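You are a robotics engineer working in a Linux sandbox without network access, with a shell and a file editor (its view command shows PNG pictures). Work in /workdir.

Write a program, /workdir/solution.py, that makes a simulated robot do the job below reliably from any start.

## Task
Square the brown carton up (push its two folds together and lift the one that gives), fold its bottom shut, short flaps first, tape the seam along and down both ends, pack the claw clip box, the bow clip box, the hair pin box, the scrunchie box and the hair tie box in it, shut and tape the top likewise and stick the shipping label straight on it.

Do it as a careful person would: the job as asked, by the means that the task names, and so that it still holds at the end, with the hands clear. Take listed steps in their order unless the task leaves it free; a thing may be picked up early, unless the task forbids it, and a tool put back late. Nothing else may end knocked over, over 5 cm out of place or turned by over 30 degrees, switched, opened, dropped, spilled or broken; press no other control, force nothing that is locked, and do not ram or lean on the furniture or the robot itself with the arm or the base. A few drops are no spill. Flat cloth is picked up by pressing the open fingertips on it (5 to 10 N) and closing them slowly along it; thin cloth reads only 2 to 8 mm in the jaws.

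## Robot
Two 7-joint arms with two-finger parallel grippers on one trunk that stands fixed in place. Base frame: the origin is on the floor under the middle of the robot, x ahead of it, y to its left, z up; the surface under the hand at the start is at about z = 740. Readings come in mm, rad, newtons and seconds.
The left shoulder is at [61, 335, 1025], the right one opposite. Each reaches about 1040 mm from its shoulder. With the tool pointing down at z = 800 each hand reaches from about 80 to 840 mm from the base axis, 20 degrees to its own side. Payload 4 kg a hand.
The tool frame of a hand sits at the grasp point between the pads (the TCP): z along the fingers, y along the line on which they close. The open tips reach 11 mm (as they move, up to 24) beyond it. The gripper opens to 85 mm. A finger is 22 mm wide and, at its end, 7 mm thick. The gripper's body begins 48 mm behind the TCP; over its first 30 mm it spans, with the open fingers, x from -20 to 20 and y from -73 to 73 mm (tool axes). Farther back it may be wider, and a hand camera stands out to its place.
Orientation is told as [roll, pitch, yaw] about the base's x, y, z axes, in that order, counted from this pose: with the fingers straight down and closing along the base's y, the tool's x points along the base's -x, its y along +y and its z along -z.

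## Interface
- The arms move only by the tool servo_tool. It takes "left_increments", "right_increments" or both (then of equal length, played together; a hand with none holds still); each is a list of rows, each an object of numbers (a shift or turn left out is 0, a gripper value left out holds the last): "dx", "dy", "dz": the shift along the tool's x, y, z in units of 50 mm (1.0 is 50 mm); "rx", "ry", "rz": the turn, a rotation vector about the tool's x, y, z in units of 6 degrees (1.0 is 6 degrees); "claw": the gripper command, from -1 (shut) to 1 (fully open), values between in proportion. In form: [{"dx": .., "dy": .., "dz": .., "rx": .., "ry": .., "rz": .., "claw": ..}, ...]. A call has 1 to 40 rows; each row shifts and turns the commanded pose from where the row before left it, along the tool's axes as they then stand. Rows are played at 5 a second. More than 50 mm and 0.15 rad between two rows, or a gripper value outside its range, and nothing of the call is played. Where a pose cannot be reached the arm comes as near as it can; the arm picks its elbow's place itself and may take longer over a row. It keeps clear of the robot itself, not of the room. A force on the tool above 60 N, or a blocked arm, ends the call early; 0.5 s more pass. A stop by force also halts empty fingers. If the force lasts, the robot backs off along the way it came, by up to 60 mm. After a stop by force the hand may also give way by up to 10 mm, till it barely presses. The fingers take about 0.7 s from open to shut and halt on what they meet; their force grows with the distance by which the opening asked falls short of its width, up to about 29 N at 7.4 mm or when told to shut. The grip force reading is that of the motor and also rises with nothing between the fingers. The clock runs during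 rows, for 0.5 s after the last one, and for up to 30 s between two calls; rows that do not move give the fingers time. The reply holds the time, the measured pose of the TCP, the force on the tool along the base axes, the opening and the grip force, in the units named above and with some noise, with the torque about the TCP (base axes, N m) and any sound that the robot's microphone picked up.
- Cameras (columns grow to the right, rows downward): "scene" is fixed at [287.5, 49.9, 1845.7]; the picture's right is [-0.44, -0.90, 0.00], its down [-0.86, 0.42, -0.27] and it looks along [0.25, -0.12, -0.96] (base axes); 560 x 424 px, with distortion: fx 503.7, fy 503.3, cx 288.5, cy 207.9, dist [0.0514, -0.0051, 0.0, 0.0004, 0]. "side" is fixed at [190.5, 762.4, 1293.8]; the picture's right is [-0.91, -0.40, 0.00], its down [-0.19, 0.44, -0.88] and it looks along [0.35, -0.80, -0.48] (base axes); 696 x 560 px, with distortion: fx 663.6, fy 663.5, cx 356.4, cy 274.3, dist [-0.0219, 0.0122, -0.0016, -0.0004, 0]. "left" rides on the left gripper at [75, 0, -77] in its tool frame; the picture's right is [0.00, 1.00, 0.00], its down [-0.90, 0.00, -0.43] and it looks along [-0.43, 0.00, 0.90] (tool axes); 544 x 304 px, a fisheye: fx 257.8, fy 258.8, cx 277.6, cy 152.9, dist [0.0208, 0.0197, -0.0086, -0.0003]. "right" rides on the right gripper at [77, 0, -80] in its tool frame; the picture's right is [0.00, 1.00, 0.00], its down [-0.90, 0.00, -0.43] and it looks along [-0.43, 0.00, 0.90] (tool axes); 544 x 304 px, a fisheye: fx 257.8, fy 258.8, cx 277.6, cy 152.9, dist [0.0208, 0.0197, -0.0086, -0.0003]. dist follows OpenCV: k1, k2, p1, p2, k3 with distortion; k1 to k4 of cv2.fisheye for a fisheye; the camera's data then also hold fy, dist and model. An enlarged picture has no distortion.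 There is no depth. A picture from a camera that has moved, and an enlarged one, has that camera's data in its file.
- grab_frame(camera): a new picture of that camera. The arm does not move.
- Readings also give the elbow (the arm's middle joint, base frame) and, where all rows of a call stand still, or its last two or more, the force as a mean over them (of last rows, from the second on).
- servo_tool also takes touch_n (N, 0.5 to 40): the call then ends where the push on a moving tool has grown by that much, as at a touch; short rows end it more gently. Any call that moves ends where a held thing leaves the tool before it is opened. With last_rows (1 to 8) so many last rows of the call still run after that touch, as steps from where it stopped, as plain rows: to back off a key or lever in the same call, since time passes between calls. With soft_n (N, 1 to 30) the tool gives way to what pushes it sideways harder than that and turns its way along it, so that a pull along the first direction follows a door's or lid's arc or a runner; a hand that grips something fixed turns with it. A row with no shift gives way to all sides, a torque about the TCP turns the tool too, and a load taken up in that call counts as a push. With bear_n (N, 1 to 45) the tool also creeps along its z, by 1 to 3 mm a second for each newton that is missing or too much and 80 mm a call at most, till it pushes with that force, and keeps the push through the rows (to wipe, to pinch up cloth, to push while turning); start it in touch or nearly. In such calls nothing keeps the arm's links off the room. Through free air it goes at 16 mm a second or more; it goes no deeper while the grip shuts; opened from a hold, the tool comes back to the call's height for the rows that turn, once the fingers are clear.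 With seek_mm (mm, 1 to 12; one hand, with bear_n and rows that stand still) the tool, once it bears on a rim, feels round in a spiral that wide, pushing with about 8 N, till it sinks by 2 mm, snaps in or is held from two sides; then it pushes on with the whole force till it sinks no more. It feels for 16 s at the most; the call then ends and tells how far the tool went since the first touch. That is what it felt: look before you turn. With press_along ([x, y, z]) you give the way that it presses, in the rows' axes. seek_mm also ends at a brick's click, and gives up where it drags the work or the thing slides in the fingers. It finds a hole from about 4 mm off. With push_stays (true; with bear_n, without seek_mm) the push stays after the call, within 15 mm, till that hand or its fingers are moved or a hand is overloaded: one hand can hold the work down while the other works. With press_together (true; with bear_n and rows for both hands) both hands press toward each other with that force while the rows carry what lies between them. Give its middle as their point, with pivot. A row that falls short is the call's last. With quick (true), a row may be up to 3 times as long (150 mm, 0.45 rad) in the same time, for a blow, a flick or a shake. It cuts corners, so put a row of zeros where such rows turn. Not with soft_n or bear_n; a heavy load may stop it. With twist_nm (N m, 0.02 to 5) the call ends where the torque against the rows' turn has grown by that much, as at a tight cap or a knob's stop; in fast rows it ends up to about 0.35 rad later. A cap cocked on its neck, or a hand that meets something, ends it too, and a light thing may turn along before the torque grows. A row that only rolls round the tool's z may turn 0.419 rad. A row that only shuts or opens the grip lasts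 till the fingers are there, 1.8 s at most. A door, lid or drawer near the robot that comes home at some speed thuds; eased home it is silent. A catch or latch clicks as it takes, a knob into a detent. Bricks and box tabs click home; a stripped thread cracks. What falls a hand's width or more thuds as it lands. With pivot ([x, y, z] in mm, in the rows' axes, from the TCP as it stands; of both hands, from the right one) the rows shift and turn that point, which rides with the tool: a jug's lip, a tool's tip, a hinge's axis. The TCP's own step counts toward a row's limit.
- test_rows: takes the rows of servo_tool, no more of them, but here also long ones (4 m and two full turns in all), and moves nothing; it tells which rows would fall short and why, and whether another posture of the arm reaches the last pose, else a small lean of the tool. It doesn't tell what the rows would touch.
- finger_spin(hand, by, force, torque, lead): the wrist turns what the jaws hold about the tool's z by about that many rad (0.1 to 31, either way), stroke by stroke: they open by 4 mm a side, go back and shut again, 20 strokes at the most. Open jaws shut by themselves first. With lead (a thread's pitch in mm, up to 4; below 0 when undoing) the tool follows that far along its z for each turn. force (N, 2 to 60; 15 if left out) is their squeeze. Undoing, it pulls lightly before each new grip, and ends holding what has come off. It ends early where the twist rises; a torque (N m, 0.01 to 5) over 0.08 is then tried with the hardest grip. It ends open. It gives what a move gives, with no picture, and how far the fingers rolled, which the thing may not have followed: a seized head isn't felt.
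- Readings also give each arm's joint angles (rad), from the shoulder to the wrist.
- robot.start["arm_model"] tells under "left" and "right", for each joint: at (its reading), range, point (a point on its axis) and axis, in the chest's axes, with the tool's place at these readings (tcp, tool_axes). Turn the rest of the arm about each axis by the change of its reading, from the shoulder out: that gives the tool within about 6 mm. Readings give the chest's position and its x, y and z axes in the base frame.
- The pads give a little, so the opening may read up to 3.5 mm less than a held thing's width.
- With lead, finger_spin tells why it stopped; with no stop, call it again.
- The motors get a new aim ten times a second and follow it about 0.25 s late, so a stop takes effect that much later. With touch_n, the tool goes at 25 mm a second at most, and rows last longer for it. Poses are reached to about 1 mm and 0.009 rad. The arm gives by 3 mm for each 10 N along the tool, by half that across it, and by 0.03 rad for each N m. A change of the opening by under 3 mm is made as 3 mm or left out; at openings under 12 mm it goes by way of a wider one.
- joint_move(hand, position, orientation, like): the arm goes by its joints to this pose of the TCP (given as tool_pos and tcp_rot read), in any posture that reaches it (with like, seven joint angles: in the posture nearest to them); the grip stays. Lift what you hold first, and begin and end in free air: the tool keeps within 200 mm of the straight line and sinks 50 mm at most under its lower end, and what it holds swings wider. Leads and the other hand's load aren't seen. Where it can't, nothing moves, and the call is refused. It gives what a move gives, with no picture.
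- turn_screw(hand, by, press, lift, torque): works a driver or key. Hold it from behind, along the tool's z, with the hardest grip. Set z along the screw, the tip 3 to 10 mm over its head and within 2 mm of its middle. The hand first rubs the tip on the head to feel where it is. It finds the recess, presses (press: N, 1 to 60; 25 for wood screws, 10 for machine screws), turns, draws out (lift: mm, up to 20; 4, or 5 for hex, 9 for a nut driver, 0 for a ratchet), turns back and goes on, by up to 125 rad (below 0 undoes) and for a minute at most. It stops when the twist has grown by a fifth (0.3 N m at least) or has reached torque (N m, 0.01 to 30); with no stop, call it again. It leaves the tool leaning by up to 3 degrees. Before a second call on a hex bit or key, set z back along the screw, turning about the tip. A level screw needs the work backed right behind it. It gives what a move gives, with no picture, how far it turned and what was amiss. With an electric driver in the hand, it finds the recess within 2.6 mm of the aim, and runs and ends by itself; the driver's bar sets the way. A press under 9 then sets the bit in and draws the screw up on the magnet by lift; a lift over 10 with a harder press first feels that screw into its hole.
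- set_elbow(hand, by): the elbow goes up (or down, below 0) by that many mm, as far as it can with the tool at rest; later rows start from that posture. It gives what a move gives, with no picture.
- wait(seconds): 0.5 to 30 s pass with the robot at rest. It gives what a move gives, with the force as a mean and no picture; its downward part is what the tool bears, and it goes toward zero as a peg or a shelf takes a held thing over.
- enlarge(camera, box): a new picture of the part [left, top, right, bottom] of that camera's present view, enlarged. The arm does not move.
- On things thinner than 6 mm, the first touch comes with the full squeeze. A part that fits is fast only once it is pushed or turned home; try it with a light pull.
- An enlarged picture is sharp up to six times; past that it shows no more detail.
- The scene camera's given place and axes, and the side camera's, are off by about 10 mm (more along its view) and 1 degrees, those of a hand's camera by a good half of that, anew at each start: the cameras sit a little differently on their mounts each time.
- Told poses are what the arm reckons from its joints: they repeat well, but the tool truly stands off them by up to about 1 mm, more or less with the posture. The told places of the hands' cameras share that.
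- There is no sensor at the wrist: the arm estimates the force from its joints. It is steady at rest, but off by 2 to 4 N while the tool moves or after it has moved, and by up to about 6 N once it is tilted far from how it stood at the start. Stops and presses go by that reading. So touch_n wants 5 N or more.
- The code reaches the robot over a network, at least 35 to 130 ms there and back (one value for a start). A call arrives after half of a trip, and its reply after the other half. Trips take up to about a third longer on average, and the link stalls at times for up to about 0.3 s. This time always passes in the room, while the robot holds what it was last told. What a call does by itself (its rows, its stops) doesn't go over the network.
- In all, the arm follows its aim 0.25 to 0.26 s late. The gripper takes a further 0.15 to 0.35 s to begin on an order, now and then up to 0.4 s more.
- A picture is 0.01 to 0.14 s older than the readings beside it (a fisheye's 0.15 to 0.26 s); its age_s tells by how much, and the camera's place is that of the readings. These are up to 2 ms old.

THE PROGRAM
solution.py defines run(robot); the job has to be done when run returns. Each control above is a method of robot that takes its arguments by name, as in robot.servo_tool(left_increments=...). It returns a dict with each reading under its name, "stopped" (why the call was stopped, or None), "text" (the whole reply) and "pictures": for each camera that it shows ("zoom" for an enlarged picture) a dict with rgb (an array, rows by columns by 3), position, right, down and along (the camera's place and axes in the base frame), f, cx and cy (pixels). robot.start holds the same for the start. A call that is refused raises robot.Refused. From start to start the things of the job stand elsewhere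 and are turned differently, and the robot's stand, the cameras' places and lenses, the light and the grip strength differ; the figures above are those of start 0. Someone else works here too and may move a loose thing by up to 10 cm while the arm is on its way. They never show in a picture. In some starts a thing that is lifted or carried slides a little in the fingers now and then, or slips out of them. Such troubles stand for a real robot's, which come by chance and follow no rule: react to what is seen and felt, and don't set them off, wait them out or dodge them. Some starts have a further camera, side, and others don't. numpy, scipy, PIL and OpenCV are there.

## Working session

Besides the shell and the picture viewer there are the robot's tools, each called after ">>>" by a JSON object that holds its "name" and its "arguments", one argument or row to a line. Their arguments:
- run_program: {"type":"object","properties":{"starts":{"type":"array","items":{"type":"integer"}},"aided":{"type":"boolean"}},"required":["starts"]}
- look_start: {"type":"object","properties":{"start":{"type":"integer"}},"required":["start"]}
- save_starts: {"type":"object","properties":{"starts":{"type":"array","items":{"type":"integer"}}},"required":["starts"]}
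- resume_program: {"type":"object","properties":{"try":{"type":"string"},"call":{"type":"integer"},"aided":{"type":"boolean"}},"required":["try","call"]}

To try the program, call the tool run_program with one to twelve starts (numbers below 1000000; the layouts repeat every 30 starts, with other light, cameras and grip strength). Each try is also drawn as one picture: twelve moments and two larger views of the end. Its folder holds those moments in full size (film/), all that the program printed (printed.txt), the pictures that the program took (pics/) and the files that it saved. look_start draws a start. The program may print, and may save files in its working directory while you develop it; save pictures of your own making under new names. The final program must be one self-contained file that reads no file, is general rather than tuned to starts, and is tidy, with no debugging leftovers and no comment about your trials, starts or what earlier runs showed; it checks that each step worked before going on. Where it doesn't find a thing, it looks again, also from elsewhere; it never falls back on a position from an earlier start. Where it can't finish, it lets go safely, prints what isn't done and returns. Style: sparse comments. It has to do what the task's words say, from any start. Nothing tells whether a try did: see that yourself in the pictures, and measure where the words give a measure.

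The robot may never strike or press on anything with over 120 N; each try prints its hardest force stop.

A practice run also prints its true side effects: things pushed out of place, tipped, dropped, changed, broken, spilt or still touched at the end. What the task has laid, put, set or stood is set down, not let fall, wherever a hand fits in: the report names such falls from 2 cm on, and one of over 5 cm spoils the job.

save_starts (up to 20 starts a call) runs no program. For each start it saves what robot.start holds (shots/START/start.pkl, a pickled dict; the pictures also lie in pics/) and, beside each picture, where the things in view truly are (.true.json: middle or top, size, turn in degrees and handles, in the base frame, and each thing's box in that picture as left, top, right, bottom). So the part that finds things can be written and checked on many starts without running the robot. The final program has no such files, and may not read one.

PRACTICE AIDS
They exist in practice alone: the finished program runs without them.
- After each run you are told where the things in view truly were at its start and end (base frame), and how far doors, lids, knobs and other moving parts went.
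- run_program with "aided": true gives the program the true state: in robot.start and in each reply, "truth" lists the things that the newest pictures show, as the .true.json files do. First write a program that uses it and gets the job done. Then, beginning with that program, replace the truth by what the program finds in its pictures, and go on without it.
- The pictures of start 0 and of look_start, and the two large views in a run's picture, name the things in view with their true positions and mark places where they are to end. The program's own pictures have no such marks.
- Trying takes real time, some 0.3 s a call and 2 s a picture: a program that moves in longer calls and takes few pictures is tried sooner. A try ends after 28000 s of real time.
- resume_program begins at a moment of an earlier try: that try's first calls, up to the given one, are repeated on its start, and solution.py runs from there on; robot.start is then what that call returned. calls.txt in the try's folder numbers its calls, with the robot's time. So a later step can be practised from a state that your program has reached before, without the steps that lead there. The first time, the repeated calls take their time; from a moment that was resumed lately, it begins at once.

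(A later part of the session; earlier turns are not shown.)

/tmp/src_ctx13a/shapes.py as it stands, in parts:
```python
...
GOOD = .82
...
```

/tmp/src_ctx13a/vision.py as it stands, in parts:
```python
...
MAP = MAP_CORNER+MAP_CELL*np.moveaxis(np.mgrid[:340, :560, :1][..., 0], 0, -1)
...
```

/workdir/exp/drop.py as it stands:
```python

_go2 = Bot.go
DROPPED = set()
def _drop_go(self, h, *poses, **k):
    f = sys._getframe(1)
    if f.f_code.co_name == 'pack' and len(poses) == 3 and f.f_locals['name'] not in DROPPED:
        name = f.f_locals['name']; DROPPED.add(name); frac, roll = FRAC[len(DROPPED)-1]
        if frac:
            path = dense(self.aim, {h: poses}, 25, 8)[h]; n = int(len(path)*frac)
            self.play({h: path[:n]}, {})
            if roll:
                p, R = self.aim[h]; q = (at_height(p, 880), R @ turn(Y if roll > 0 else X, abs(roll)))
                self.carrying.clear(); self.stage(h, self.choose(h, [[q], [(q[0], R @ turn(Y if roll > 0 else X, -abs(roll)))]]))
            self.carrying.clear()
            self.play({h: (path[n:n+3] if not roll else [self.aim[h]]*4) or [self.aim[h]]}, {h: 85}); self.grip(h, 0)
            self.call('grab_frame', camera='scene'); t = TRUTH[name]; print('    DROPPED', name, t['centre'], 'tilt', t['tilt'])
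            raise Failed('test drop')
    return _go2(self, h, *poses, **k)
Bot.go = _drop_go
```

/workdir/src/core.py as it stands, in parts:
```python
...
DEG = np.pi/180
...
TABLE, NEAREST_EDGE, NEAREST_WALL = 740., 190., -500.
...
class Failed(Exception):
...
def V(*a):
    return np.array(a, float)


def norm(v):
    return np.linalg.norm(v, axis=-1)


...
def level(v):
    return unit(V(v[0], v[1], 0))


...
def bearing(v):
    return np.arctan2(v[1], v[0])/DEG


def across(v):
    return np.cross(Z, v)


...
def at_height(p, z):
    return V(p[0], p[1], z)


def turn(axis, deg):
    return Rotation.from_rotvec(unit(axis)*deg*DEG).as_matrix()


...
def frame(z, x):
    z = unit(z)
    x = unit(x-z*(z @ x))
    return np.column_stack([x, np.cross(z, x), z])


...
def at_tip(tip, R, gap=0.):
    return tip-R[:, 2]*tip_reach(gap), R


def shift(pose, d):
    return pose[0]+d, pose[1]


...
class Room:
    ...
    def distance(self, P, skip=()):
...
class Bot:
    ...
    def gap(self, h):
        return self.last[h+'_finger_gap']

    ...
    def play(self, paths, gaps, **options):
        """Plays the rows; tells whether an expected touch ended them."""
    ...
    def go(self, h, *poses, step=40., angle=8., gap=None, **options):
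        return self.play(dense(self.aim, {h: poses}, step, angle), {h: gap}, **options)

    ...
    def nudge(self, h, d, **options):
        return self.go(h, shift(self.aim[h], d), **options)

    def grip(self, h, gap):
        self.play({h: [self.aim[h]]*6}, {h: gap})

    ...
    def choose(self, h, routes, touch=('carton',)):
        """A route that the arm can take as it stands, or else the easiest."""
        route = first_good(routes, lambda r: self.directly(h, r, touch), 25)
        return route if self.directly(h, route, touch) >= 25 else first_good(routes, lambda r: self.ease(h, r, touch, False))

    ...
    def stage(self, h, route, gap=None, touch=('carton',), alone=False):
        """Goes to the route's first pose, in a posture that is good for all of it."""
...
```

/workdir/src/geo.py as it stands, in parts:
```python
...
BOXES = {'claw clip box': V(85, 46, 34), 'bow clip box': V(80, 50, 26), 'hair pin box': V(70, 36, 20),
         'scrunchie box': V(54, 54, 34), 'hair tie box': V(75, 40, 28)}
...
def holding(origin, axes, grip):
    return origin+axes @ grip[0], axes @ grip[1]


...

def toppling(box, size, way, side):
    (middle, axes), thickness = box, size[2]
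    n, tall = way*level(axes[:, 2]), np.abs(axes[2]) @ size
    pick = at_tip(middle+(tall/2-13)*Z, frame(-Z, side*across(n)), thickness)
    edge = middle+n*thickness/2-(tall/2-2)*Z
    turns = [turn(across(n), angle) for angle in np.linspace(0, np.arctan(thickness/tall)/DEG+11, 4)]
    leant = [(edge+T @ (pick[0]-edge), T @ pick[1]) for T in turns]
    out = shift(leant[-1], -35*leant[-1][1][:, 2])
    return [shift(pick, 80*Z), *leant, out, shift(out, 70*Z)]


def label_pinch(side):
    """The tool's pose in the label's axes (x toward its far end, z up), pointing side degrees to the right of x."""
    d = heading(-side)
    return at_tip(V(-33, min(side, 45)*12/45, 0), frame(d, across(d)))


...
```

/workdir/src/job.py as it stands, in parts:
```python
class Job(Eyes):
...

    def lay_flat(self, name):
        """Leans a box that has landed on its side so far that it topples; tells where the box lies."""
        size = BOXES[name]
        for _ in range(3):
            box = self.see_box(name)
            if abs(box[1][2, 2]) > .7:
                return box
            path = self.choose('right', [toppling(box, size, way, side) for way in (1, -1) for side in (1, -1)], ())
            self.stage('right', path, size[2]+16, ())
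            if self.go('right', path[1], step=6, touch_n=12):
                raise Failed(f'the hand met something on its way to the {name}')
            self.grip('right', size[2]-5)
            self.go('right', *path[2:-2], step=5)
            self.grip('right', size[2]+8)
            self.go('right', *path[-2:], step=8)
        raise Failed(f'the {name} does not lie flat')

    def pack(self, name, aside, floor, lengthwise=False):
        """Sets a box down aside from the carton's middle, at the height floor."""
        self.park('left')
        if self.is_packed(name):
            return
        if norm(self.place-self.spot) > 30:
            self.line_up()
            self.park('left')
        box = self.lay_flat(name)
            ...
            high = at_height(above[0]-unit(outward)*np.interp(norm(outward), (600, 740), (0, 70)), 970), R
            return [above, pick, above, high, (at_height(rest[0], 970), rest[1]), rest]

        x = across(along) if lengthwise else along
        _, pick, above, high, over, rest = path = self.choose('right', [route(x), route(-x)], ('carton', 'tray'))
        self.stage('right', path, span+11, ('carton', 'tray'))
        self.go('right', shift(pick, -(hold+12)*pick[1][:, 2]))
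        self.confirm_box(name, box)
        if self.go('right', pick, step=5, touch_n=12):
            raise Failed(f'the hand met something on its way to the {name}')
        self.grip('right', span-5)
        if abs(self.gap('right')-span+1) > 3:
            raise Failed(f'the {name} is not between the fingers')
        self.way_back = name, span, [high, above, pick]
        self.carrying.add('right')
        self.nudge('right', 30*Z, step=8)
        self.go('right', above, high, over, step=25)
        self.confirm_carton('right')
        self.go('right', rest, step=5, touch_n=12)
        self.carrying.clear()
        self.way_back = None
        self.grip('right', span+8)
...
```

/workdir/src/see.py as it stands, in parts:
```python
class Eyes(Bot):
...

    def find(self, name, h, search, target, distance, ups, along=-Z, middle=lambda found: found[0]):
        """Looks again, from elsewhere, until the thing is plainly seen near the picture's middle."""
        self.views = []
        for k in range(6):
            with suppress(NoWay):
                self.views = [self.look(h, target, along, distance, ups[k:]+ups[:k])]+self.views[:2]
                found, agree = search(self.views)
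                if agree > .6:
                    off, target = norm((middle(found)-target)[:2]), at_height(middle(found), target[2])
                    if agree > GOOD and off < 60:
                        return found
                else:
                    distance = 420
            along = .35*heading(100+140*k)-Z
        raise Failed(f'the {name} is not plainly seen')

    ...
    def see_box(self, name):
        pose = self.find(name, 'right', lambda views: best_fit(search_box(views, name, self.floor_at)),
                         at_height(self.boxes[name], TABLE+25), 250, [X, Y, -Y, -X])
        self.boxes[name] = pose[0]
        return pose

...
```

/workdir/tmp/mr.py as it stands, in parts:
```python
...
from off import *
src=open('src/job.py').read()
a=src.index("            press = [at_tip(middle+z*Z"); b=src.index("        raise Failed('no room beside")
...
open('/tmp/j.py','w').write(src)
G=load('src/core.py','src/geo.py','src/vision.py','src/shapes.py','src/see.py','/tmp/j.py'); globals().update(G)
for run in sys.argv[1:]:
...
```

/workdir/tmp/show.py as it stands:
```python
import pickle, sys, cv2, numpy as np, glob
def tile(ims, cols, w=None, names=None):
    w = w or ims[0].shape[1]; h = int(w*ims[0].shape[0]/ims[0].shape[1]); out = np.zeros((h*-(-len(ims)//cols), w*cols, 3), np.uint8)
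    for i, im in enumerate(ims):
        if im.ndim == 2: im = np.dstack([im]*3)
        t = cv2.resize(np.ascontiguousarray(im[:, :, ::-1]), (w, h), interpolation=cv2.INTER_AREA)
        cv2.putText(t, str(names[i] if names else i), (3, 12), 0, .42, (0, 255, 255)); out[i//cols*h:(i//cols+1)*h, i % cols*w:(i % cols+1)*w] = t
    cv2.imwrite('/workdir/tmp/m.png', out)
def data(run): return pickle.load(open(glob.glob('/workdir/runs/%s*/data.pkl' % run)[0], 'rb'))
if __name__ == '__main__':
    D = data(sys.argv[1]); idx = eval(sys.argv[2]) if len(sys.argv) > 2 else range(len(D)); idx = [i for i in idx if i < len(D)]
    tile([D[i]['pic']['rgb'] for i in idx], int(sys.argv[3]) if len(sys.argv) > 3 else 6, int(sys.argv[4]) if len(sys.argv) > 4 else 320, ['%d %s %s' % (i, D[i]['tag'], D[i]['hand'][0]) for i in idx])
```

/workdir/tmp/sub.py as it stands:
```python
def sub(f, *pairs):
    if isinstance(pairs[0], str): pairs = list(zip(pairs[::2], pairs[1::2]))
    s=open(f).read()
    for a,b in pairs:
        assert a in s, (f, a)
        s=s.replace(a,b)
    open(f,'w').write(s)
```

>>> {"name": "resume_program", "arguments": {
  "try": "075_start131",
  "call": 480,
  "aided": true
}}

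```text
start 131: the program ran to its end; ended at 1405 s after 252 calls; force stops 0; side effects: none; picture: runs/080_start131/film.png
truly, at the start (base frame, mm): brown carton middle [595.0, 143.0, 742.0], turned -88.0 degrees; claw clip box middle [673.0, -412.0, 761.0], turned 175.0 degrees; brown carton inside top [555.0, 141.0, 818.0], turned -88.0 degrees; bow clip box middle [576.0, -398.0, 757.0], turned 170.0 degrees; hair pin box middle [686.0, -345.0, 754.0], turned 171.0 degrees; scrunchie box middle [583.0, -294.0, 761.0], turned 177.0 degrees; hair tie box middle [691.0, -281.0, 758.0], turned 174.0 degrees; shipping label middle [651.0, 509.0, 815.0], turned -104.0 degrees; brown carton left bottom flap middle [514.0, 170.0, 748.0], turned to 0.0 degrees (shut 90.0, open 0.0); brown carton front bottom flap middle [511.0, 140.0, 742.0], turned to 0.0 degrees (shut 90.0, open 0.0); brown carton left wall middle [594.0, 173.0, 748.0], turned to 2.0 degrees (shut 90.0, open 0.0); blue tape gun middle [616.0, 334.0, 769.0], turned -1.0 degrees; brown carton left top flap middle [674.0, 175.0, 748.0], turned to 0.0 degrees (shut 90.0, open 0.0); brown carton front top flap middle [679.0, 145.0, 742.0], turned to 0.0 degrees (shut 90.0, open 0.0); brown carton right bottom flap middle [520.0, -40.0, 744.0], turned to -0.0 degrees (shut 90.0, open 0.0); brown carton back bottom flap middle [515.0, -10.0, 751.0], turned to 0.0 degrees (shut 90.0, open 0.0)
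truly, at the end (base frame, mm): brown carton middle [584.0, -54.0, 787.0], turned -137.0 degrees; claw clip box middle [550.0, -24.0, 761.0], turned -47.0 degrees; brown carton inside top [532.0, 2.0, 748.0], turned -137.0 degrees; bow clip box middle [614.0, -295.0, 769.0], turned -147.0 degrees; hair pin box middle [686.0, -345.0, 754.0], turned 171.0 degrees; scrunchie box middle [596.0, -370.0, 761.0], turned -172.0 degrees; hair tie box middle [700.0, -283.0, 758.0], turned 178.0 degrees; shipping label middle [651.0, 509.0, 815.0], turned -104.0 degrees; brown carton right top flap middle [451.0, -74.0, 867.0], turned to -1.3 degrees (shut 90.0, open 0.0); brown carton back top flap middle [464.0, 66.0, 868.0], turned to -25.1 degrees (shut 90.0, open 0.0); brown carton front top flap middle [598.0, -69.0, 866.0], turned to -31.1 degrees (shut 90.0, open 0.0); brown carton left top flap middle [607.0, 73.0, 867.0], turned to -0.0 degrees (shut 90.0, open 0.0); blue tape gun middle [610.0, 331.0, 769.0], turned -1.0 degrees; brown carton right wall middle [451.0, -73.0, 787.0], turned to 87.6 degrees (shut 90.0, open 0.0); white order tray middle [634.0, -341.0, 747.0], turned 173.0 degrees; brown carton back wall middle [475.0, 54.0, 787.0], turned to 92.4 degrees (shut 90.0, open 0.0)
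truly, parts that move: brown carton left bottom flap turns from 90 (shut) to 0 (open) degrees: 0 at the start, 0 to 89.9 on the way, 89.9 at the end; brown carton front bottom flap turns from 90 (shut) to 0 (open) degrees: 0 at the start, 0 to 90.2 on the way, 90.2 at the end; brown carton left wall turns from 90 (shut) to 0 (open) degrees: 2 at the start, 2 to 87.6 on the way, 87.6 at the end; brown carton left top flap turns from 90 (shut) to 0 (open) degrees: 0 at the start, 0 to 0 on the way, -0 at the end; brown carton front top flap turns from 90 (shut) to 0 (open) degrees: 0 at the start, -33 to 0 on the way, -31.1 at the end; brown carton right bottom flap turns from 90 (shut) to 0 (open) degrees: -0 at the start, -0 to 92.9 on the way, 92.8 at the end; brown carton back bottom flap turns from 90 (shut) to 0 (open) degrees: 0 at the start, 0 to 90.2 on the way, 90.2 at the end; brown carton right top flap turns from 90 (shut) to 0 (open) degrees: -0 at the start, -1.3 to 1.2 on the way, -1.3 at the end
Not done: pack the bow clip box, pack the hair pin box, pack the scrunchie box, pack the hair tie box, fold the short top flaps, fold the long top flaps
RESULT 384 s real, 8 troubles: pack: test drop; pack: test drop; pack: the bow clip box is not between the fingers; pack: the bow clip box is not between the fingers
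```

```bash
cd /workdir && grep -v "jm \|see_carton\|^pack t" runs/080_start131/log.txt | head -40 | cut -c1-130; python3 tmp/show.py 080_start131 "[12,13,15,16,18,19]" 3 400
```

```text
#8 pack the claw clip box t=976
    set_elbow
    see_box @1 [674,-413,761] up [0,0,10] err [1,-1,0] 0 tilt 0 [98]
    set_elbow
    confirm claw clip box [-1,-1,0] 0.98
    NOTE heard: thud t=1009
    DROPPED claw clip box [602.0, -194.0, 765.0] tilt 9
pack: test drop
    set_elbow
    see_box @4 [603,-193,757] up [0,0,10] err [1,1,-8] -0 tilt 9 [96]
    confirm claw clip box [0,-2,7] 0.98
    confirm carton [1,2,0] 0.94
#9 pack the bow clip box t=1074
    see_box @9 [577,-400,757] up [0,0,10] err [1,-2,0] 0 tilt 0 [97]
    confirm bow clip box [0,0,0] 0.97
    stage right margin 8
    DROPPED bow clip box [611.0, -270.0, 788.0] tilt 43
pack: test drop
    confirm carton [2,1,0] 0.88
turn_carton t=1156 l[3,-1,1] r[0,-1,0] btf=-25 ftf=-31 lbf=90 lw=88 rbf=93 rtf=-1 rw=88 | c[584,-54,787] y-137 t90
    set_elbow
    see_box @16 [614,-276,757] up [0,0,10] err [3,-6,-31] 13 tilt 43 [83]
    confirm bow clip box [-6,3,27] 0.90
pack: the bow clip box is not between the fingers
    see_box @19 [603,-279,769] up [0,10,0] err [1,-1,0] 1 tilt 90 [98]
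    stage right margin 2
    set_elbow
    see_box @20 [613,-294,757] up [0,0,10] err [1,-2,-15] 0 tilt 53 [91]
    confirm bow clip box [0,1,15] 0.99
pack: the bow clip box is not between the fingers
    set_elbow
    set_elbow
    see_box @23 [608,-287,769] up [0,10,0] err [1,-1,0] 0 tilt 90 [98]
    stage right margin -7
    set_elbow
    set_elbow
    see_box @24 [620,-302,757] up [0,0,10] err [2,-2,-15] -1 tilt 52 [91]
    confirm bow clip box [0,1,15] 0.99
pack: the bow clip box is not between the fingers
    set_elbow
```

View /workdir/tmp/m.png

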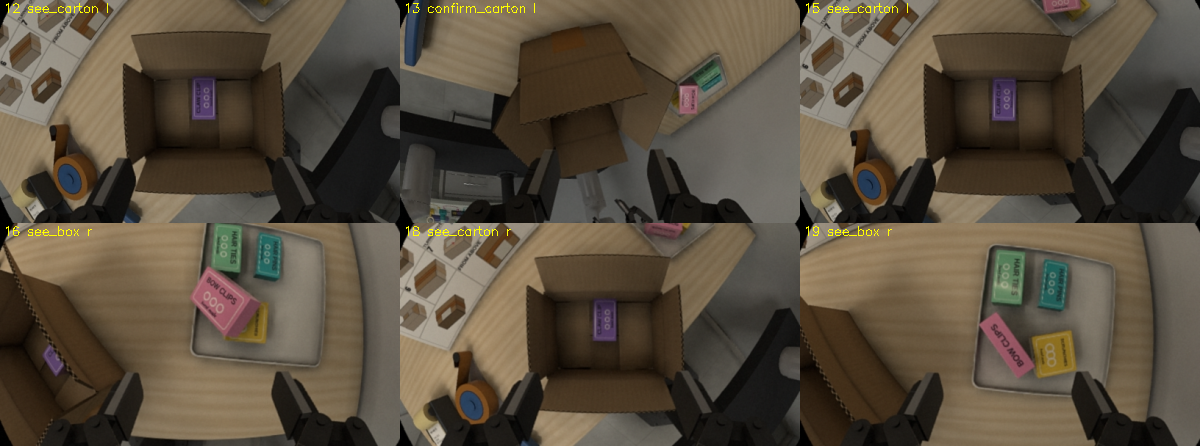

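```bash
cd /workdir && cat > tmp/e.py <<'EOF'
from sub import sub
s = open('src/job.py').read(); a = s.index('    def lay_flat('); b = s.index('    def pack(')
open('src/job.py', 'w').write(s[:a]+'''    def free_spot(self):
        spots = MAP[::8, :280:8].reshape(-1, 3)+(TABLE+10)*Z
        reach = norm(spots-self.arm['right'].shoulder)
        room = [self.room.distance(spots, ('table',)), spots[:, 0]-self.room.edge+20, reach-300, 780-reach]
        return at_height(spots[np.min(room, 0).argmax()], TABLE)

    def lay_flat(self, name):
        """Takes a box that has landed on its side to a free spot and leans it till it topples."""
        size, spot = BOXES[name], self.free_spot()
        for _ in range(3):
            box = self.see_box(name)
            if abs(box[1][2, 2]) > .7:
                return box
            path = self.choose('right', [toppling(box, size, spot, way, side) for way in (1, -1) for side in (1, -1)], ())
            self.stage('right', path, size[2]+16, ())
            if self.go('right', path[1], step=6, touch_n=12):
                raise Failed(f'the hand met something on its way to the {name}')
            self.grip('right', size[2]-5)
            self.boxes[name] = spot
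            self.go('right', *path[2:4], step=15)
            self.go('right', path[4], step=5, touch_n=12)
            self.grip('right', size[2]+8)
            self.go('right', *path[5:], step=8)
        raise Failed(f'the {name} does not lie flat')

'''+s[b:])
s = open('src/geo.py').read(); a = s.index('def toppling('); b = s.index('def label_pinch(')
open('src/geo.py', 'w').write(s[:a]+'''def toppling(box, size, spot, way, side):
    (middle, axes), thickness = box, size[2]
    n, tall = way*level(axes[:, 2]), np.abs(axes[2]) @ size
    pick = at_tip(middle+(tall/2-13)*Z, frame(-Z, side*across(n)), thickness)
    edge, T = middle+n*thickness/2-tall/2*Z, turn(across(n), np.arctan(thickness/tall)/DEG+11)
    leant = spot+T @ (pick[0]-edge), T @ pick[1]
    out = shift(leant, -35*leant[1][:, 2])
    return [shift(pick, 90*Z), pick, shift(pick, 90*Z), shift(leant, 90*Z), leant, out, shift(out, 70*Z)]


'''+s[b:])
EOF
python3 tmp/e.py; python3 build.py real resume=075_start131:8 LAST=15 add=exp/drop.py "FRAC=[(.45,0),(.6,-75),(.6,80),(.55,-80),(.9,0)]"
```

```text
/workdir/runs/075_start131 t 975.0
479 975.0 s wait
480 975.1 s grab_frame
```

>>> {"name": "resume_program", "arguments": {
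  "try": "075_start131",
  "call": 480,
  "aided": true
}}

```text
start 131: the program ran to its end; ended at 1345 s after 237 calls; force stops 0; side effects: none; picture: runs/081_start131/film.png
truly, at the start (base frame, mm): brown carton middle [595.0, 143.0, 742.0], turned -88.0 degrees; claw clip box middle [673.0, -412.0, 761.0], turned 175.0 degrees; brown carton inside top [555.0, 141.0, 818.0], turned -88.0 degrees; bow clip box middle [576.0, -398.0, 757.0], turned 170.0 degrees; hair pin box middle [686.0, -345.0, 754.0], turned 171.0 degrees; scrunchie box middle [583.0, -294.0, 761.0], turned 177.0 degrees; hair tie box middle [691.0, -281.0, 758.0], turned 174.0 degrees; shipping label middle [651.0, 509.0, 815.0], turned -104.0 degrees; brown carton left bottom flap middle [514.0, 170.0, 748.0], turned to 0.0 degrees (shut 90.0, open 0.0); brown carton front bottom flap middle [511.0, 140.0, 742.0], turned to 0.0 degrees (shut 90.0, open 0.0); brown carton left wall middle [594.0, 173.0, 748.0], turned to 2.0 degrees (shut 90.0, open 0.0); blue tape gun middle [616.0, 334.0, 769.0], turned -1.0 degrees; brown carton left top flap middle [674.0, 175.0, 748.0], turned to 0.0 degrees (shut 90.0, open 0.0); brown carton front top flap middle [679.0, 145.0, 742.0], turned to 0.0 degrees (shut 90.0, open 0.0); brown carton right bottom flap middle [520.0, -40.0, 744.0], turned to -0.0 degrees (shut 90.0, open 0.0); brown carton back bottom flap middle [515.0, -10.0, 751.0], turned to 0.0 degrees (shut 90.0, open 0.0)
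truly, at the end (base frame, mm): brown carton middle [584.0, -51.0, 787.0], turned -137.0 degrees; claw clip box middle [552.0, -21.0, 761.0], turned 133.0 degrees; brown carton inside top [532.0, 5.0, 748.0], turned -137.0 degrees; bow clip box middle [590.0, -254.0, 771.0], turned 176.0 degrees; hair pin box middle [688.0, -341.0, 754.0], turned 171.0 degrees; scrunchie box middle [585.0, -309.0, 761.0], turned 178.0 degrees; hair tie box middle [694.0, -277.0, 758.0], turned 174.0 degrees; shipping label middle [651.0, 509.0, 815.0], turned -104.0 degrees; brown carton right top flap middle [451.0, -71.0, 867.0], turned to -1.4 degrees (shut 90.0, open 0.0); brown carton back top flap middle [464.0, 69.0, 868.0], turned to -25.1 degrees (shut 90.0, open 0.0); brown carton left top flap middle [608.0, 76.0, 867.0], turned to -0.0 degrees (shut 90.0, open 0.0); brown carton front top flap middle [598.0, -66.0, 866.0], turned to -31.1 degrees (shut 90.0, open 0.0); blue tape gun middle [610.0, 331.0, 769.0], turned -1.0 degrees; brown carton right wall middle [452.0, -70.0, 787.0], turned to 87.6 degrees (shut 90.0, open 0.0); white order tray middle [636.0, -337.0, 747.0], turned 173.0 degrees; brown carton back wall middle [475.0, 57.0, 787.0], turned to 92.4 degrees (shut 90.0, open 0.0)
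truly, parts that move: brown carton left bottom flap turns from 90 (shut) to 0 (open) degrees: 0 at the start, 0 to 89.9 on the way, 89.9 at the end; brown carton front bottom flap turns from 90 (shut) to 0 (open) degrees: 0 at the start, 0 to 90.2 on the way, 90.1 at the end; brown carton left wall turns from 90 (shut) to 0 (open) degrees: 2 at the start, 2 to 87.6 on the way, 87.6 at the end; brown carton left top flap turns from 90 (shut) to 0 (open) degrees: 0 at the start, 0 to 0 on the way, -0 at the end; brown carton front top flap turns from 90 (shut) to 0 (open) degrees: 0 at the start, -38.4 to 0 on the way, -31.1 at the end; brown carton right bottom flap turns from 90 (shut) to 0 (open) degrees: -0 at the start, -0 to 92.9 on the way, 92.8 at the end; brown carton back bottom flap turns from 90 (shut) to 0 (open) degrees: 0 at the start, 0 to 90.2 on the way, 90.2 at the end; brown carton right top flap turns from 90 (shut) to 0 (open) degrees: -0 at the start, -1.4 to -0 on the way, -1.4 at the end
Not done: pack the bow clip box, pack the hair pin box, pack the scrunchie box, pack the hair tie box, fold the short top flaps, fold the long top flaps
RESULT 342 s real, 8 troubles: pack: test drop; pack: test drop; pack: the hand met something on its way to the bow clip box; pack: the hand met something on its way to the bow clip box
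```

```bash
cd /workdir && grep -v "jm \|see_carton\|^pack t\|set_elbow" runs/081_start131/log.txt | sed -n 4,30p | cut -c1-130; n=$(grep "see_box" runs/081_start131/log.txt | sed -n 4p | sed 's/.*@\([0-9]*\).*/\1/'); python3 tmp/show.py 081_start131 "[$n,$((n+1))]" 2 500
```

```text
    NOTE heard: thud t=1007
    DROPPED claw clip box [702.0, -194.0, 757.0] tilt 0
pack: test drop
    see_box @4+2 [703,-194,757] up [0,0,10] err [1,0,0] -1 tilt 0 [94,95]
    confirm claw clip box [-2,-2,0] 0.96
    confirm carton [1,2,0] 0.95
#9 pack the bow clip box t=1080
    see_box @10 [577,-399,757] up [0,0,10] err [1,-1,0] 0 tilt 0 [98]
    confirm bow clip box [0,-1,0] 0.97
    stage right margin 8
    DROPPED bow clip box [590.0, -252.0, 771.0] tilt 46
pack: test drop
    confirm carton [2,2,0] 0.89
turn_carton t=1163 l[1,-1,2] r[-1,-1,0] btf=-25 ftf=-31 lbf=90 lw=88 rbf=93 rtf=-1 rw=88 | c[584,-51,787] y-137 t90
    see_box @17 [590,-253,757] up [0,0,10] err [0,-1,-14] 1 tilt 46 [88]
    confirm bow clip box [0,0,13] 0.99
    STOP stopped in row 4 (right hand): the force on the tool changed by as much as was a t=1186 [1.4, -1.9, 0.3] [0.1, 2.4, 1.3]
pack: the hand met something on its way to the bow clip box
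    see_box @20 [590,-254,757] up [0,0,10] err [0,-2,-14] -0 tilt 46 [88]
    confirm bow clip box [0,0,13] 0.99
    STOP stopped in row 4 (right hand): the force on the tool changed by as much as was a t=1215 [1.6, -2.1, 1.5] [-1.1, 0.5, 1.4]
pack: the hand met something on its way to the bow clip box
    see_box @23 [590,-254,757] up [0,0,10] err [0,-1,-14] -0 tilt 45 [87]
    confirm bow clip box [0,1,13] 0.99
    STOP stopped in row 4 (right hand): the force on the tool changed by as much as was a t=1245 [2.5, -2.4, 0.2] [-2.0, 0.8, 2.0]
pack: the hand met something on its way to the bow clip box
    see_box @26 [590,-254,757] up [0,0,10] err [0,-1,-14] -0 tilt 45 [87]
```

View /workdir/tmp/m.png

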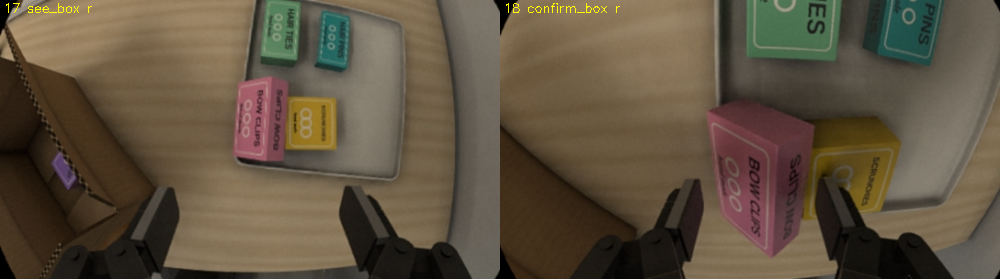

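```bash
cd /workdir && cat > tmp/e.py <<'EOF'
from sub import sub
s = open('src/geo.py').read(); a = s.index('def toppling('); b = s.index('def label_pinch(')
open('src/geo.py', 'w').write(s[:a]+'''def toppling(box, size, spot, way, side):
    (middle, axes), i = box, np.abs(box[1][2, :2]).argmax()
    up, n = axes[:, i]*np.sign(axes[2, i]), way*axes[:, 2]
    grip = at_tip(-12*Z, frame(-Z, side*Y), size[2])
    leaning = turn(Z, bearing(n)) @ turn(Y, np.arctan(size[2]/size[i])/DEG+11)
    pick = holding(middle+up*size[i]/2, frame(up+Z, n), grip)
    leant = holding(spot+leaning @ V(-size[2]/2, 0, size[i]), leaning, grip)
    out = shift(leant, -35*leant[1][:, 2])
    return [shift(pick, -90*pick[1][:, 2]), pick, shift(pick, 90*Z), shift(leant, 90*Z), leant, out, shift(out, 70*Z)]


'''+s[b:])
sub('src/job.py', """            if abs(box[1][2, 2]) > .7:
                return box""", """            if abs(box[1][2, 2]) > .85:
                return box""",
"""            if self.go('right', path[1], step=6, touch_n=12):
                raise Failed(f'the hand met something on its way to the {name}')
            self.grip('right', size[2]-5)
""", """            if self.go('right', path[1], step=6, touch_n=8):
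                self.nudge('right', 2*Z)
            self.grip_box(name, size[2])
""", """        self.grip('right', span-5)
        if abs(self.gap('right')-span+1) > 3:
            raise Failed(f'the {name} is not between the fingers')
""", """        self.grip_box(name, span)
""", """    def free_spot(""", """    def grip_box(self, name, span):
        self.grip('right', span-5)
        if abs(self.gap('right')-span+1) > 3:
            raise Failed(f'the {name} is not between the fingers')

    def free_spot(""", "Takes a box that has landed on its side", "Takes a box that has not landed flat")
sub('src/see.py', "along=-Z, middle=lambda found: found[0]):", "along=-Z, middle=lambda found: found[0], good=GOOD):",
"if agree > GOOD and off < 60:", "if agree > max(GOOD, good-.03*k) and off < 60:",
"250, [X, Y, -Y, -X])", "250, [X, Y, -Y, -X], good=.93)")
EOF
python3 tmp/e.py; python3 build.py real resume=075_start131:8 LAST=15 add=exp/drop.py "FRAC=[(0,0),(.6,-75),(.6,80),(.55,-80),(.9,0)]"
```

```text
/workdir/runs/075_start131 t 975.0
479 975.0 s wait
480 975.1 s grab_frame
```

>>> {"name": "resume_program", "arguments": {
  "try": "075_start131",
  "call": 480,
  "aided": true
}}

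```text
start 131: the program ran to its end; ended at 1322 s after 220 calls; force stops 0; side effects: none; picture: runs/082_start131/film.png
truly, at the start (base frame, mm): brown carton middle [595.0, 143.0, 742.0], turned -88.0 degrees; claw clip box middle [673.0, -412.0, 761.0], turned 175.0 degrees; brown carton inside top [555.0, 141.0, 818.0], turned -88.0 degrees; bow clip box middle [576.0, -398.0, 757.0], turned 170.0 degrees; hair pin box middle [686.0, -345.0, 754.0], turned 171.0 degrees; scrunchie box middle [583.0, -294.0, 761.0], turned 177.0 degrees; hair tie box middle [691.0, -281.0, 758.0], turned 174.0 degrees; shipping label middle [651.0, 509.0, 815.0], turned -104.0 degrees; brown carton left bottom flap middle [514.0, 170.0, 748.0], turned to 0.0 degrees (shut 90.0, open 0.0); brown carton front bottom flap middle [511.0, 140.0, 742.0], turned to 0.0 degrees (shut 90.0, open 0.0); brown carton left wall middle [594.0, 173.0, 748.0], turned to 2.0 degrees (shut 90.0, open 0.0); blue tape gun middle [616.0, 334.0, 769.0], turned -1.0 degrees; brown carton left top flap middle [674.0, 175.0, 748.0], turned to 0.0 degrees (shut 90.0, open 0.0); brown carton front top flap middle [679.0, 145.0, 742.0], turned to 0.0 degrees (shut 90.0, open 0.0); brown carton right bottom flap middle [520.0, -40.0, 744.0], turned to -0.0 degrees (shut 90.0, open 0.0); brown carton back bottom flap middle [515.0, -10.0, 751.0], turned to 0.0 degrees (shut 90.0, open 0.0)
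truly, at the end (base frame, mm): brown carton middle [585.0, -54.0, 787.0], turned -137.0 degrees; claw clip box middle [553.0, -22.0, 761.0], turned -46.0 degrees; brown carton inside top [533.0, 2.0, 748.0], turned -137.0 degrees; bow clip box middle [590.0, -256.0, 757.0], turned 172.0 degrees; hair pin box middle [688.0, -341.0, 754.0], turned 171.0 degrees; scrunchie box middle [586.0, -311.0, 761.0], turned 176.0 degrees; hair tie box middle [694.0, -277.0, 758.0], turned 174.0 degrees; shipping label middle [651.0, 509.0, 815.0], turned -104.0 degrees; brown carton right top flap middle [452.0, -74.0, 867.0], turned to -1.5 degrees (shut 90.0, open 0.0); brown carton back top flap middle [465.0, 66.0, 868.0], turned to -25.1 degrees (shut 90.0, open 0.0); brown carton front top flap middle [598.0, -68.0, 866.0], turned to -30.3 degrees (shut 90.0, open 0.0); brown carton left top flap middle [608.0, 73.0, 867.0], turned to -0.0 degrees (shut 90.0, open 0.0); blue tape gun middle [610.0, 331.0, 769.0], turned -1.0 degrees; brown carton right wall middle [452.0, -73.0, 787.0], turned to 87.6 degrees (shut 90.0, open 0.0); white order tray middle [636.0, -336.0, 747.0], turned 173.0 degrees; brown carton back wall middle [476.0, 54.0, 787.0], turned to 92.4 degrees (shut 90.0, open 0.0)
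truly, parts that move: brown carton left bottom flap turns from 90 (shut) to 0 (open) degrees: 0 at the start, 0 to 89.9 on the way, 89.9 at the end; brown carton front bottom flap turns from 90 (shut) to 0 (open) degrees: 0 at the start, 0 to 90.2 on the way, 90.1 at the end; brown carton left wall turns from 90 (shut) to 0 (open) degrees: 2 at the start, 2 to 87.6 on the way, 87.6 at the end; brown carton left top flap turns from 90 (shut) to 0 (open) degrees: 0 at the start, 0 to 0 on the way, -0 at the end; brown carton front top flap turns from 90 (shut) to 0 (open) degrees: 0 at the start, -37.1 to 0 on the way, -30.3 at the end; brown carton right bottom flap turns from 90 (shut) to 0 (open) degrees: -0 at the start, -0 to 92.9 on the way, 92.8 at the end; brown carton back bottom flap turns from 90 (shut) to 0 (open) degrees: 0 at the start, 0 to 90.2 on the way, 90.2 at the end; brown carton right top flap turns from 90 (shut) to 0 (open) degrees: -0 at the start, -1.5 to -0 on the way, -1.5 at the end
Not done: pack the bow clip box, pack the hair pin box, pack the scrunchie box, pack the hair tie box, fold the short top flaps, fold the long top flaps
RESULT 293 s real, 7 troubles: pack: test drop; pack: the hand met something on its way to the bow clip box; pack: the hand met something on its way to the bow clip box; pack: the hand met something on its way to the bow clip box
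```

```bash
cd /workdir && cat > tmp/e.py <<'EOF'
from sub import sub
sub('src/job.py', """        if self.go('right', pick, step=5, touch_n=12):
            raise Failed(f'the hand met something on its way to the {name}')
""", """        if self.go('right', pick, step=5, touch_n=12) and norm(self.aim['right'][0]-pick[0]) > 6:
            # Opening under pressure draws aside what a finger has come down on.
            self.play({'right': [self.aim['right']]*12}, {'right': 85}, bear_n=8)
            raise Failed(f'the hand met something on its way to the {name}')
""")
EOF
python3 tmp/e.py; python3 build.py real resume=075_start131:8 LAST=15 add=exp/drop.py "FRAC=[(0,0),(.6,-75),(.6,80),(.55,-80),(.9,0)]"
```

```text
/workdir/runs/075_start131 t 975.0
479 975.0 s wait
480 975.1 s grab_frame
```

>>> {"name": "resume_program", "arguments": {
  "try": "075_start131",
  "call": 480,
  "aided": true
}}

```text
start 131: the program ran to its end; ended at 1368 s after 257 calls; force stops 0; side effects: ct pins was dropped, not set down; picture: runs/083_start131/film.png
truly, at the start (base frame, mm): brown carton middle [595.0, 143.0, 742.0], turned -88.0 degrees; claw clip box middle [673.0, -412.0, 761.0], turned 175.0 degrees; brown carton inside top [555.0, 141.0, 818.0], turned -88.0 degrees; bow clip box middle [576.0, -398.0, 757.0], turned 170.0 degrees; hair pin box middle [686.0, -345.0, 754.0], turned 171.0 degrees; scrunchie box middle [583.0, -294.0, 761.0], turned 177.0 degrees; hair tie box middle [691.0, -281.0, 758.0], turned 174.0 degrees; shipping label middle [651.0, 509.0, 815.0], turned -104.0 degrees; brown carton left bottom flap middle [514.0, 170.0, 748.0], turned to 0.0 degrees (shut 90.0, open 0.0); brown carton front bottom flap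 middle [511.0, 140.0, 742.0], turned to 0.0 degrees (shut 90.0, open 0.0); brown carton left wall middle [594.0, 173.0, 748.0], turned to 2.0 degrees (shut 90.0, open 0.0); blue tape gun middle [616.0, 334.0, 769.0], turned -1.0 degrees; brown carton left top flap middle [674.0, 175.0, 748.0], turned to 0.0 degrees (shut 90.0, open 0.0); brown carton front top flap middle [679.0, 145.0, 742.0], turned to 0.0 degrees (shut 90.0, open 0.0); brown carton right bottom flap middle [520.0, -40.0, 744.0], turned to -0.0 degrees (shut 90.0, open 0.0); brown carton back bottom flap middle [515.0, -10.0, 751.0], turned to 0.0 degrees (shut 90.0, open 0.0)
truly, at the end (base frame, mm): brown carton middle [560.0, -37.0, 787.0], turned -141.0 degrees; claw clip box middle [531.0, -3.0, 761.0], turned -51.0 degrees; brown carton inside top [511.0, 23.0, 748.0], turned -141.0 degrees; bow clip box middle [528.0, -3.0, 791.0], turned -50.0 degrees; hair pin box middle [576.0, -186.0, 750.0], turned 130.0 degrees; scrunchie box middle [584.0, -327.0, 761.0], turned 171.0 degrees; hair tie box middle [695.0, -276.0, 758.0], turned 174.0 degrees; shipping label middle [651.0, 509.0, 815.0], turned -104.0 degrees; brown carton front top flap middle [572.0, -53.0, 866.0], turned to -31.6 degrees (shut 90.0, open 0.0); brown carton right top flap middle [425.0, -47.0, 867.0], turned to -1.1 degrees (shut 90.0, open 0.0); brown carton right wall middle [426.0, -46.0, 787.0], turned to 87.5 degrees (shut 90.0, open 0.0); white order tray middle [637.0, -336.0, 747.0], turned 173.0 degrees; brown carton front bottom flap middle [536.0, -7.0, 742.0], turned to 90.2 degrees (shut 90.0, open 0.0); brown carton right bottom flap middle [454.0, -21.0, 747.0], turned to 92.8 degrees (shut 90.0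, open 0.0); brown carton left top flap middle [592.0, 88.0, 867.0], turned to -0.0 degrees (shut 90.0, open 0.0); brown carton left bottom flap middle [563.0, 63.0, 746.0], turned to 89.9 degrees (shut 90.0, open 0.0)
truly, parts that move: brown carton left bottom flap turns from 90 (shut) to 0 (open) degrees: 0 at the start, 0 to 89.9 on the way, 89.9 at the end; brown carton front bottom flap turns from 90 (shut) to 0 (open) degrees: 0 at the start, 0 to 90.2 on the way, 90.2 at the end; brown carton left wall turns from 90 (shut) to 0 (open) degrees: 2 at the start, 2 to 87.5 on the way, 87.5 at the end; brown carton left top flap turns from 90 (shut) to 0 (open) degrees: 0 at the start, 0 to 0 on the way, -0 at the end; brown carton front top flap turns from 90 (shut) to 0 (open) degrees: 0 at the start, -33.5 to 0 on the way, -31.6 at the end; brown carton right bottom flap turns from 90 (shut) to 0 (open) degrees: -0 at the start, -0 to 92.9 on the way, 92.8 at the end; brown carton back bottom flap turns from 90 (shut) to 0 (open) degrees: 0 at the start, 0 to 90.2 on the way, 90.2 at the end; brown carton right top flap turns from 90 (shut) to 0 (open) degrees: -0 at the start, -2.5 to -0 on the way, -1.1 at the end
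Not done: pack the hair pin box, pack the scrunchie box, pack the hair tie box, fold the short top flaps, fold the long top flaps
RESULT 345 s real, 18 troubles: pack: test drop; pack: the bow clip box is not between the fingers; pack: the hand met something on its way to the bow clip box; pack: the hand met something on its way to the bow clip box
```

```bash
cd /workdir && grep -v "jm \|see_carton\|^pack t\|set_elbow\|confirm" runs/083_start131/log.txt | sed -n 4,50p | cut -c1-130
```

```text
    see_box @6 [577,-400,757] up [0,0,10] err [1,-2,0] 0 tilt 0 [98]
    stage right margin 8
    DROPPED bow clip box [602.0, -250.0, 771.0] tilt 47
pack: test drop
    see_box @9+3 [602,-251,772] up [0,7,-7] err [0,-1,1] -0 tilt 47 [90,88,99]
    STOP stopped in row 15 (right hand): the force on the tool changed by as much as was  t=1108 [2.9, -1.6, 0.0] [-0.5, 0.1, 1.8]
pack: the bow clip box is not between the fingers
    see_box @13 [602,-257,757] up [0,0,10] err [1,0,0] -0 tilt 0 [98]
    STOP stopped in row 4 (right hand): the force on the tool changed by as much as was a t=1139 [1.8, -3.2, 1.0] [-0.9, 0.7, 1.4]
pack: the hand met something on its way to the bow clip box
    see_box @16 [602,-258,757] up [0,0,10] err [1,-1,0] -0 tilt 0 [98]
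    STOP stopped in row 5 (right hand): the force on the tool changed by as much as was a t=1169 [1.3, -2.2, 0.9] [-0.7, 1.3, -0.6
pack: the hand met something on its way to the bow clip box
    see_box @19 [603,-258,757] up [0,0,10] err [1,-1,0] 1 tilt 0 [98]
#10 pack the hair pin box t=1232
    see_box @24 [689,-341,754] up [0,0,10] err [0,-2,0] -0 tilt 0 [98]
    NOTE heard: thud t=1276
    DROPPED hair pin box [576.0, -186.0, 750.0] tilt 180
pack: test drop
    NOTE the right upper arm leant on something, up to 33 N t=1286
    STOP stopped in row 2 (right hand): the arm was blocked (upper arm on something outsi t=1286 [1.8, -2.6, -0.7] [-0.6, -3.6, -0
    NOTE the right upper arm leant on something, up to 13 N t=1288
pack: the right elbow would meet the wall
pack: the right elbow would meet the wall
pack: the right elbow would meet the wall
pack: the right elbow would meet the wall
pack: the right elbow would meet the wall
pack: the right elbow would meet the wall
#11 pack the scrunchie box t=1323
let_go: the right elbow would meet the wall
let_go: the right elbow would meet the wall
let_go: the right elbow would meet the wall
let_go: the right elbow would meet the wall
let_go: the right elbow would meet the wall
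let_go: the right elbow would meet the wall
let_go: the right elbow would meet the wall
Not done: pack the hair pin box, pack the scrunchie box, pack the hair tie box, fold the short top flaps, fold the long top flaps
RESULT 345 s real, 18 troubles: pack: test drop; pack: the bow clip box is not between the fingers; pack: the hand met something o
```

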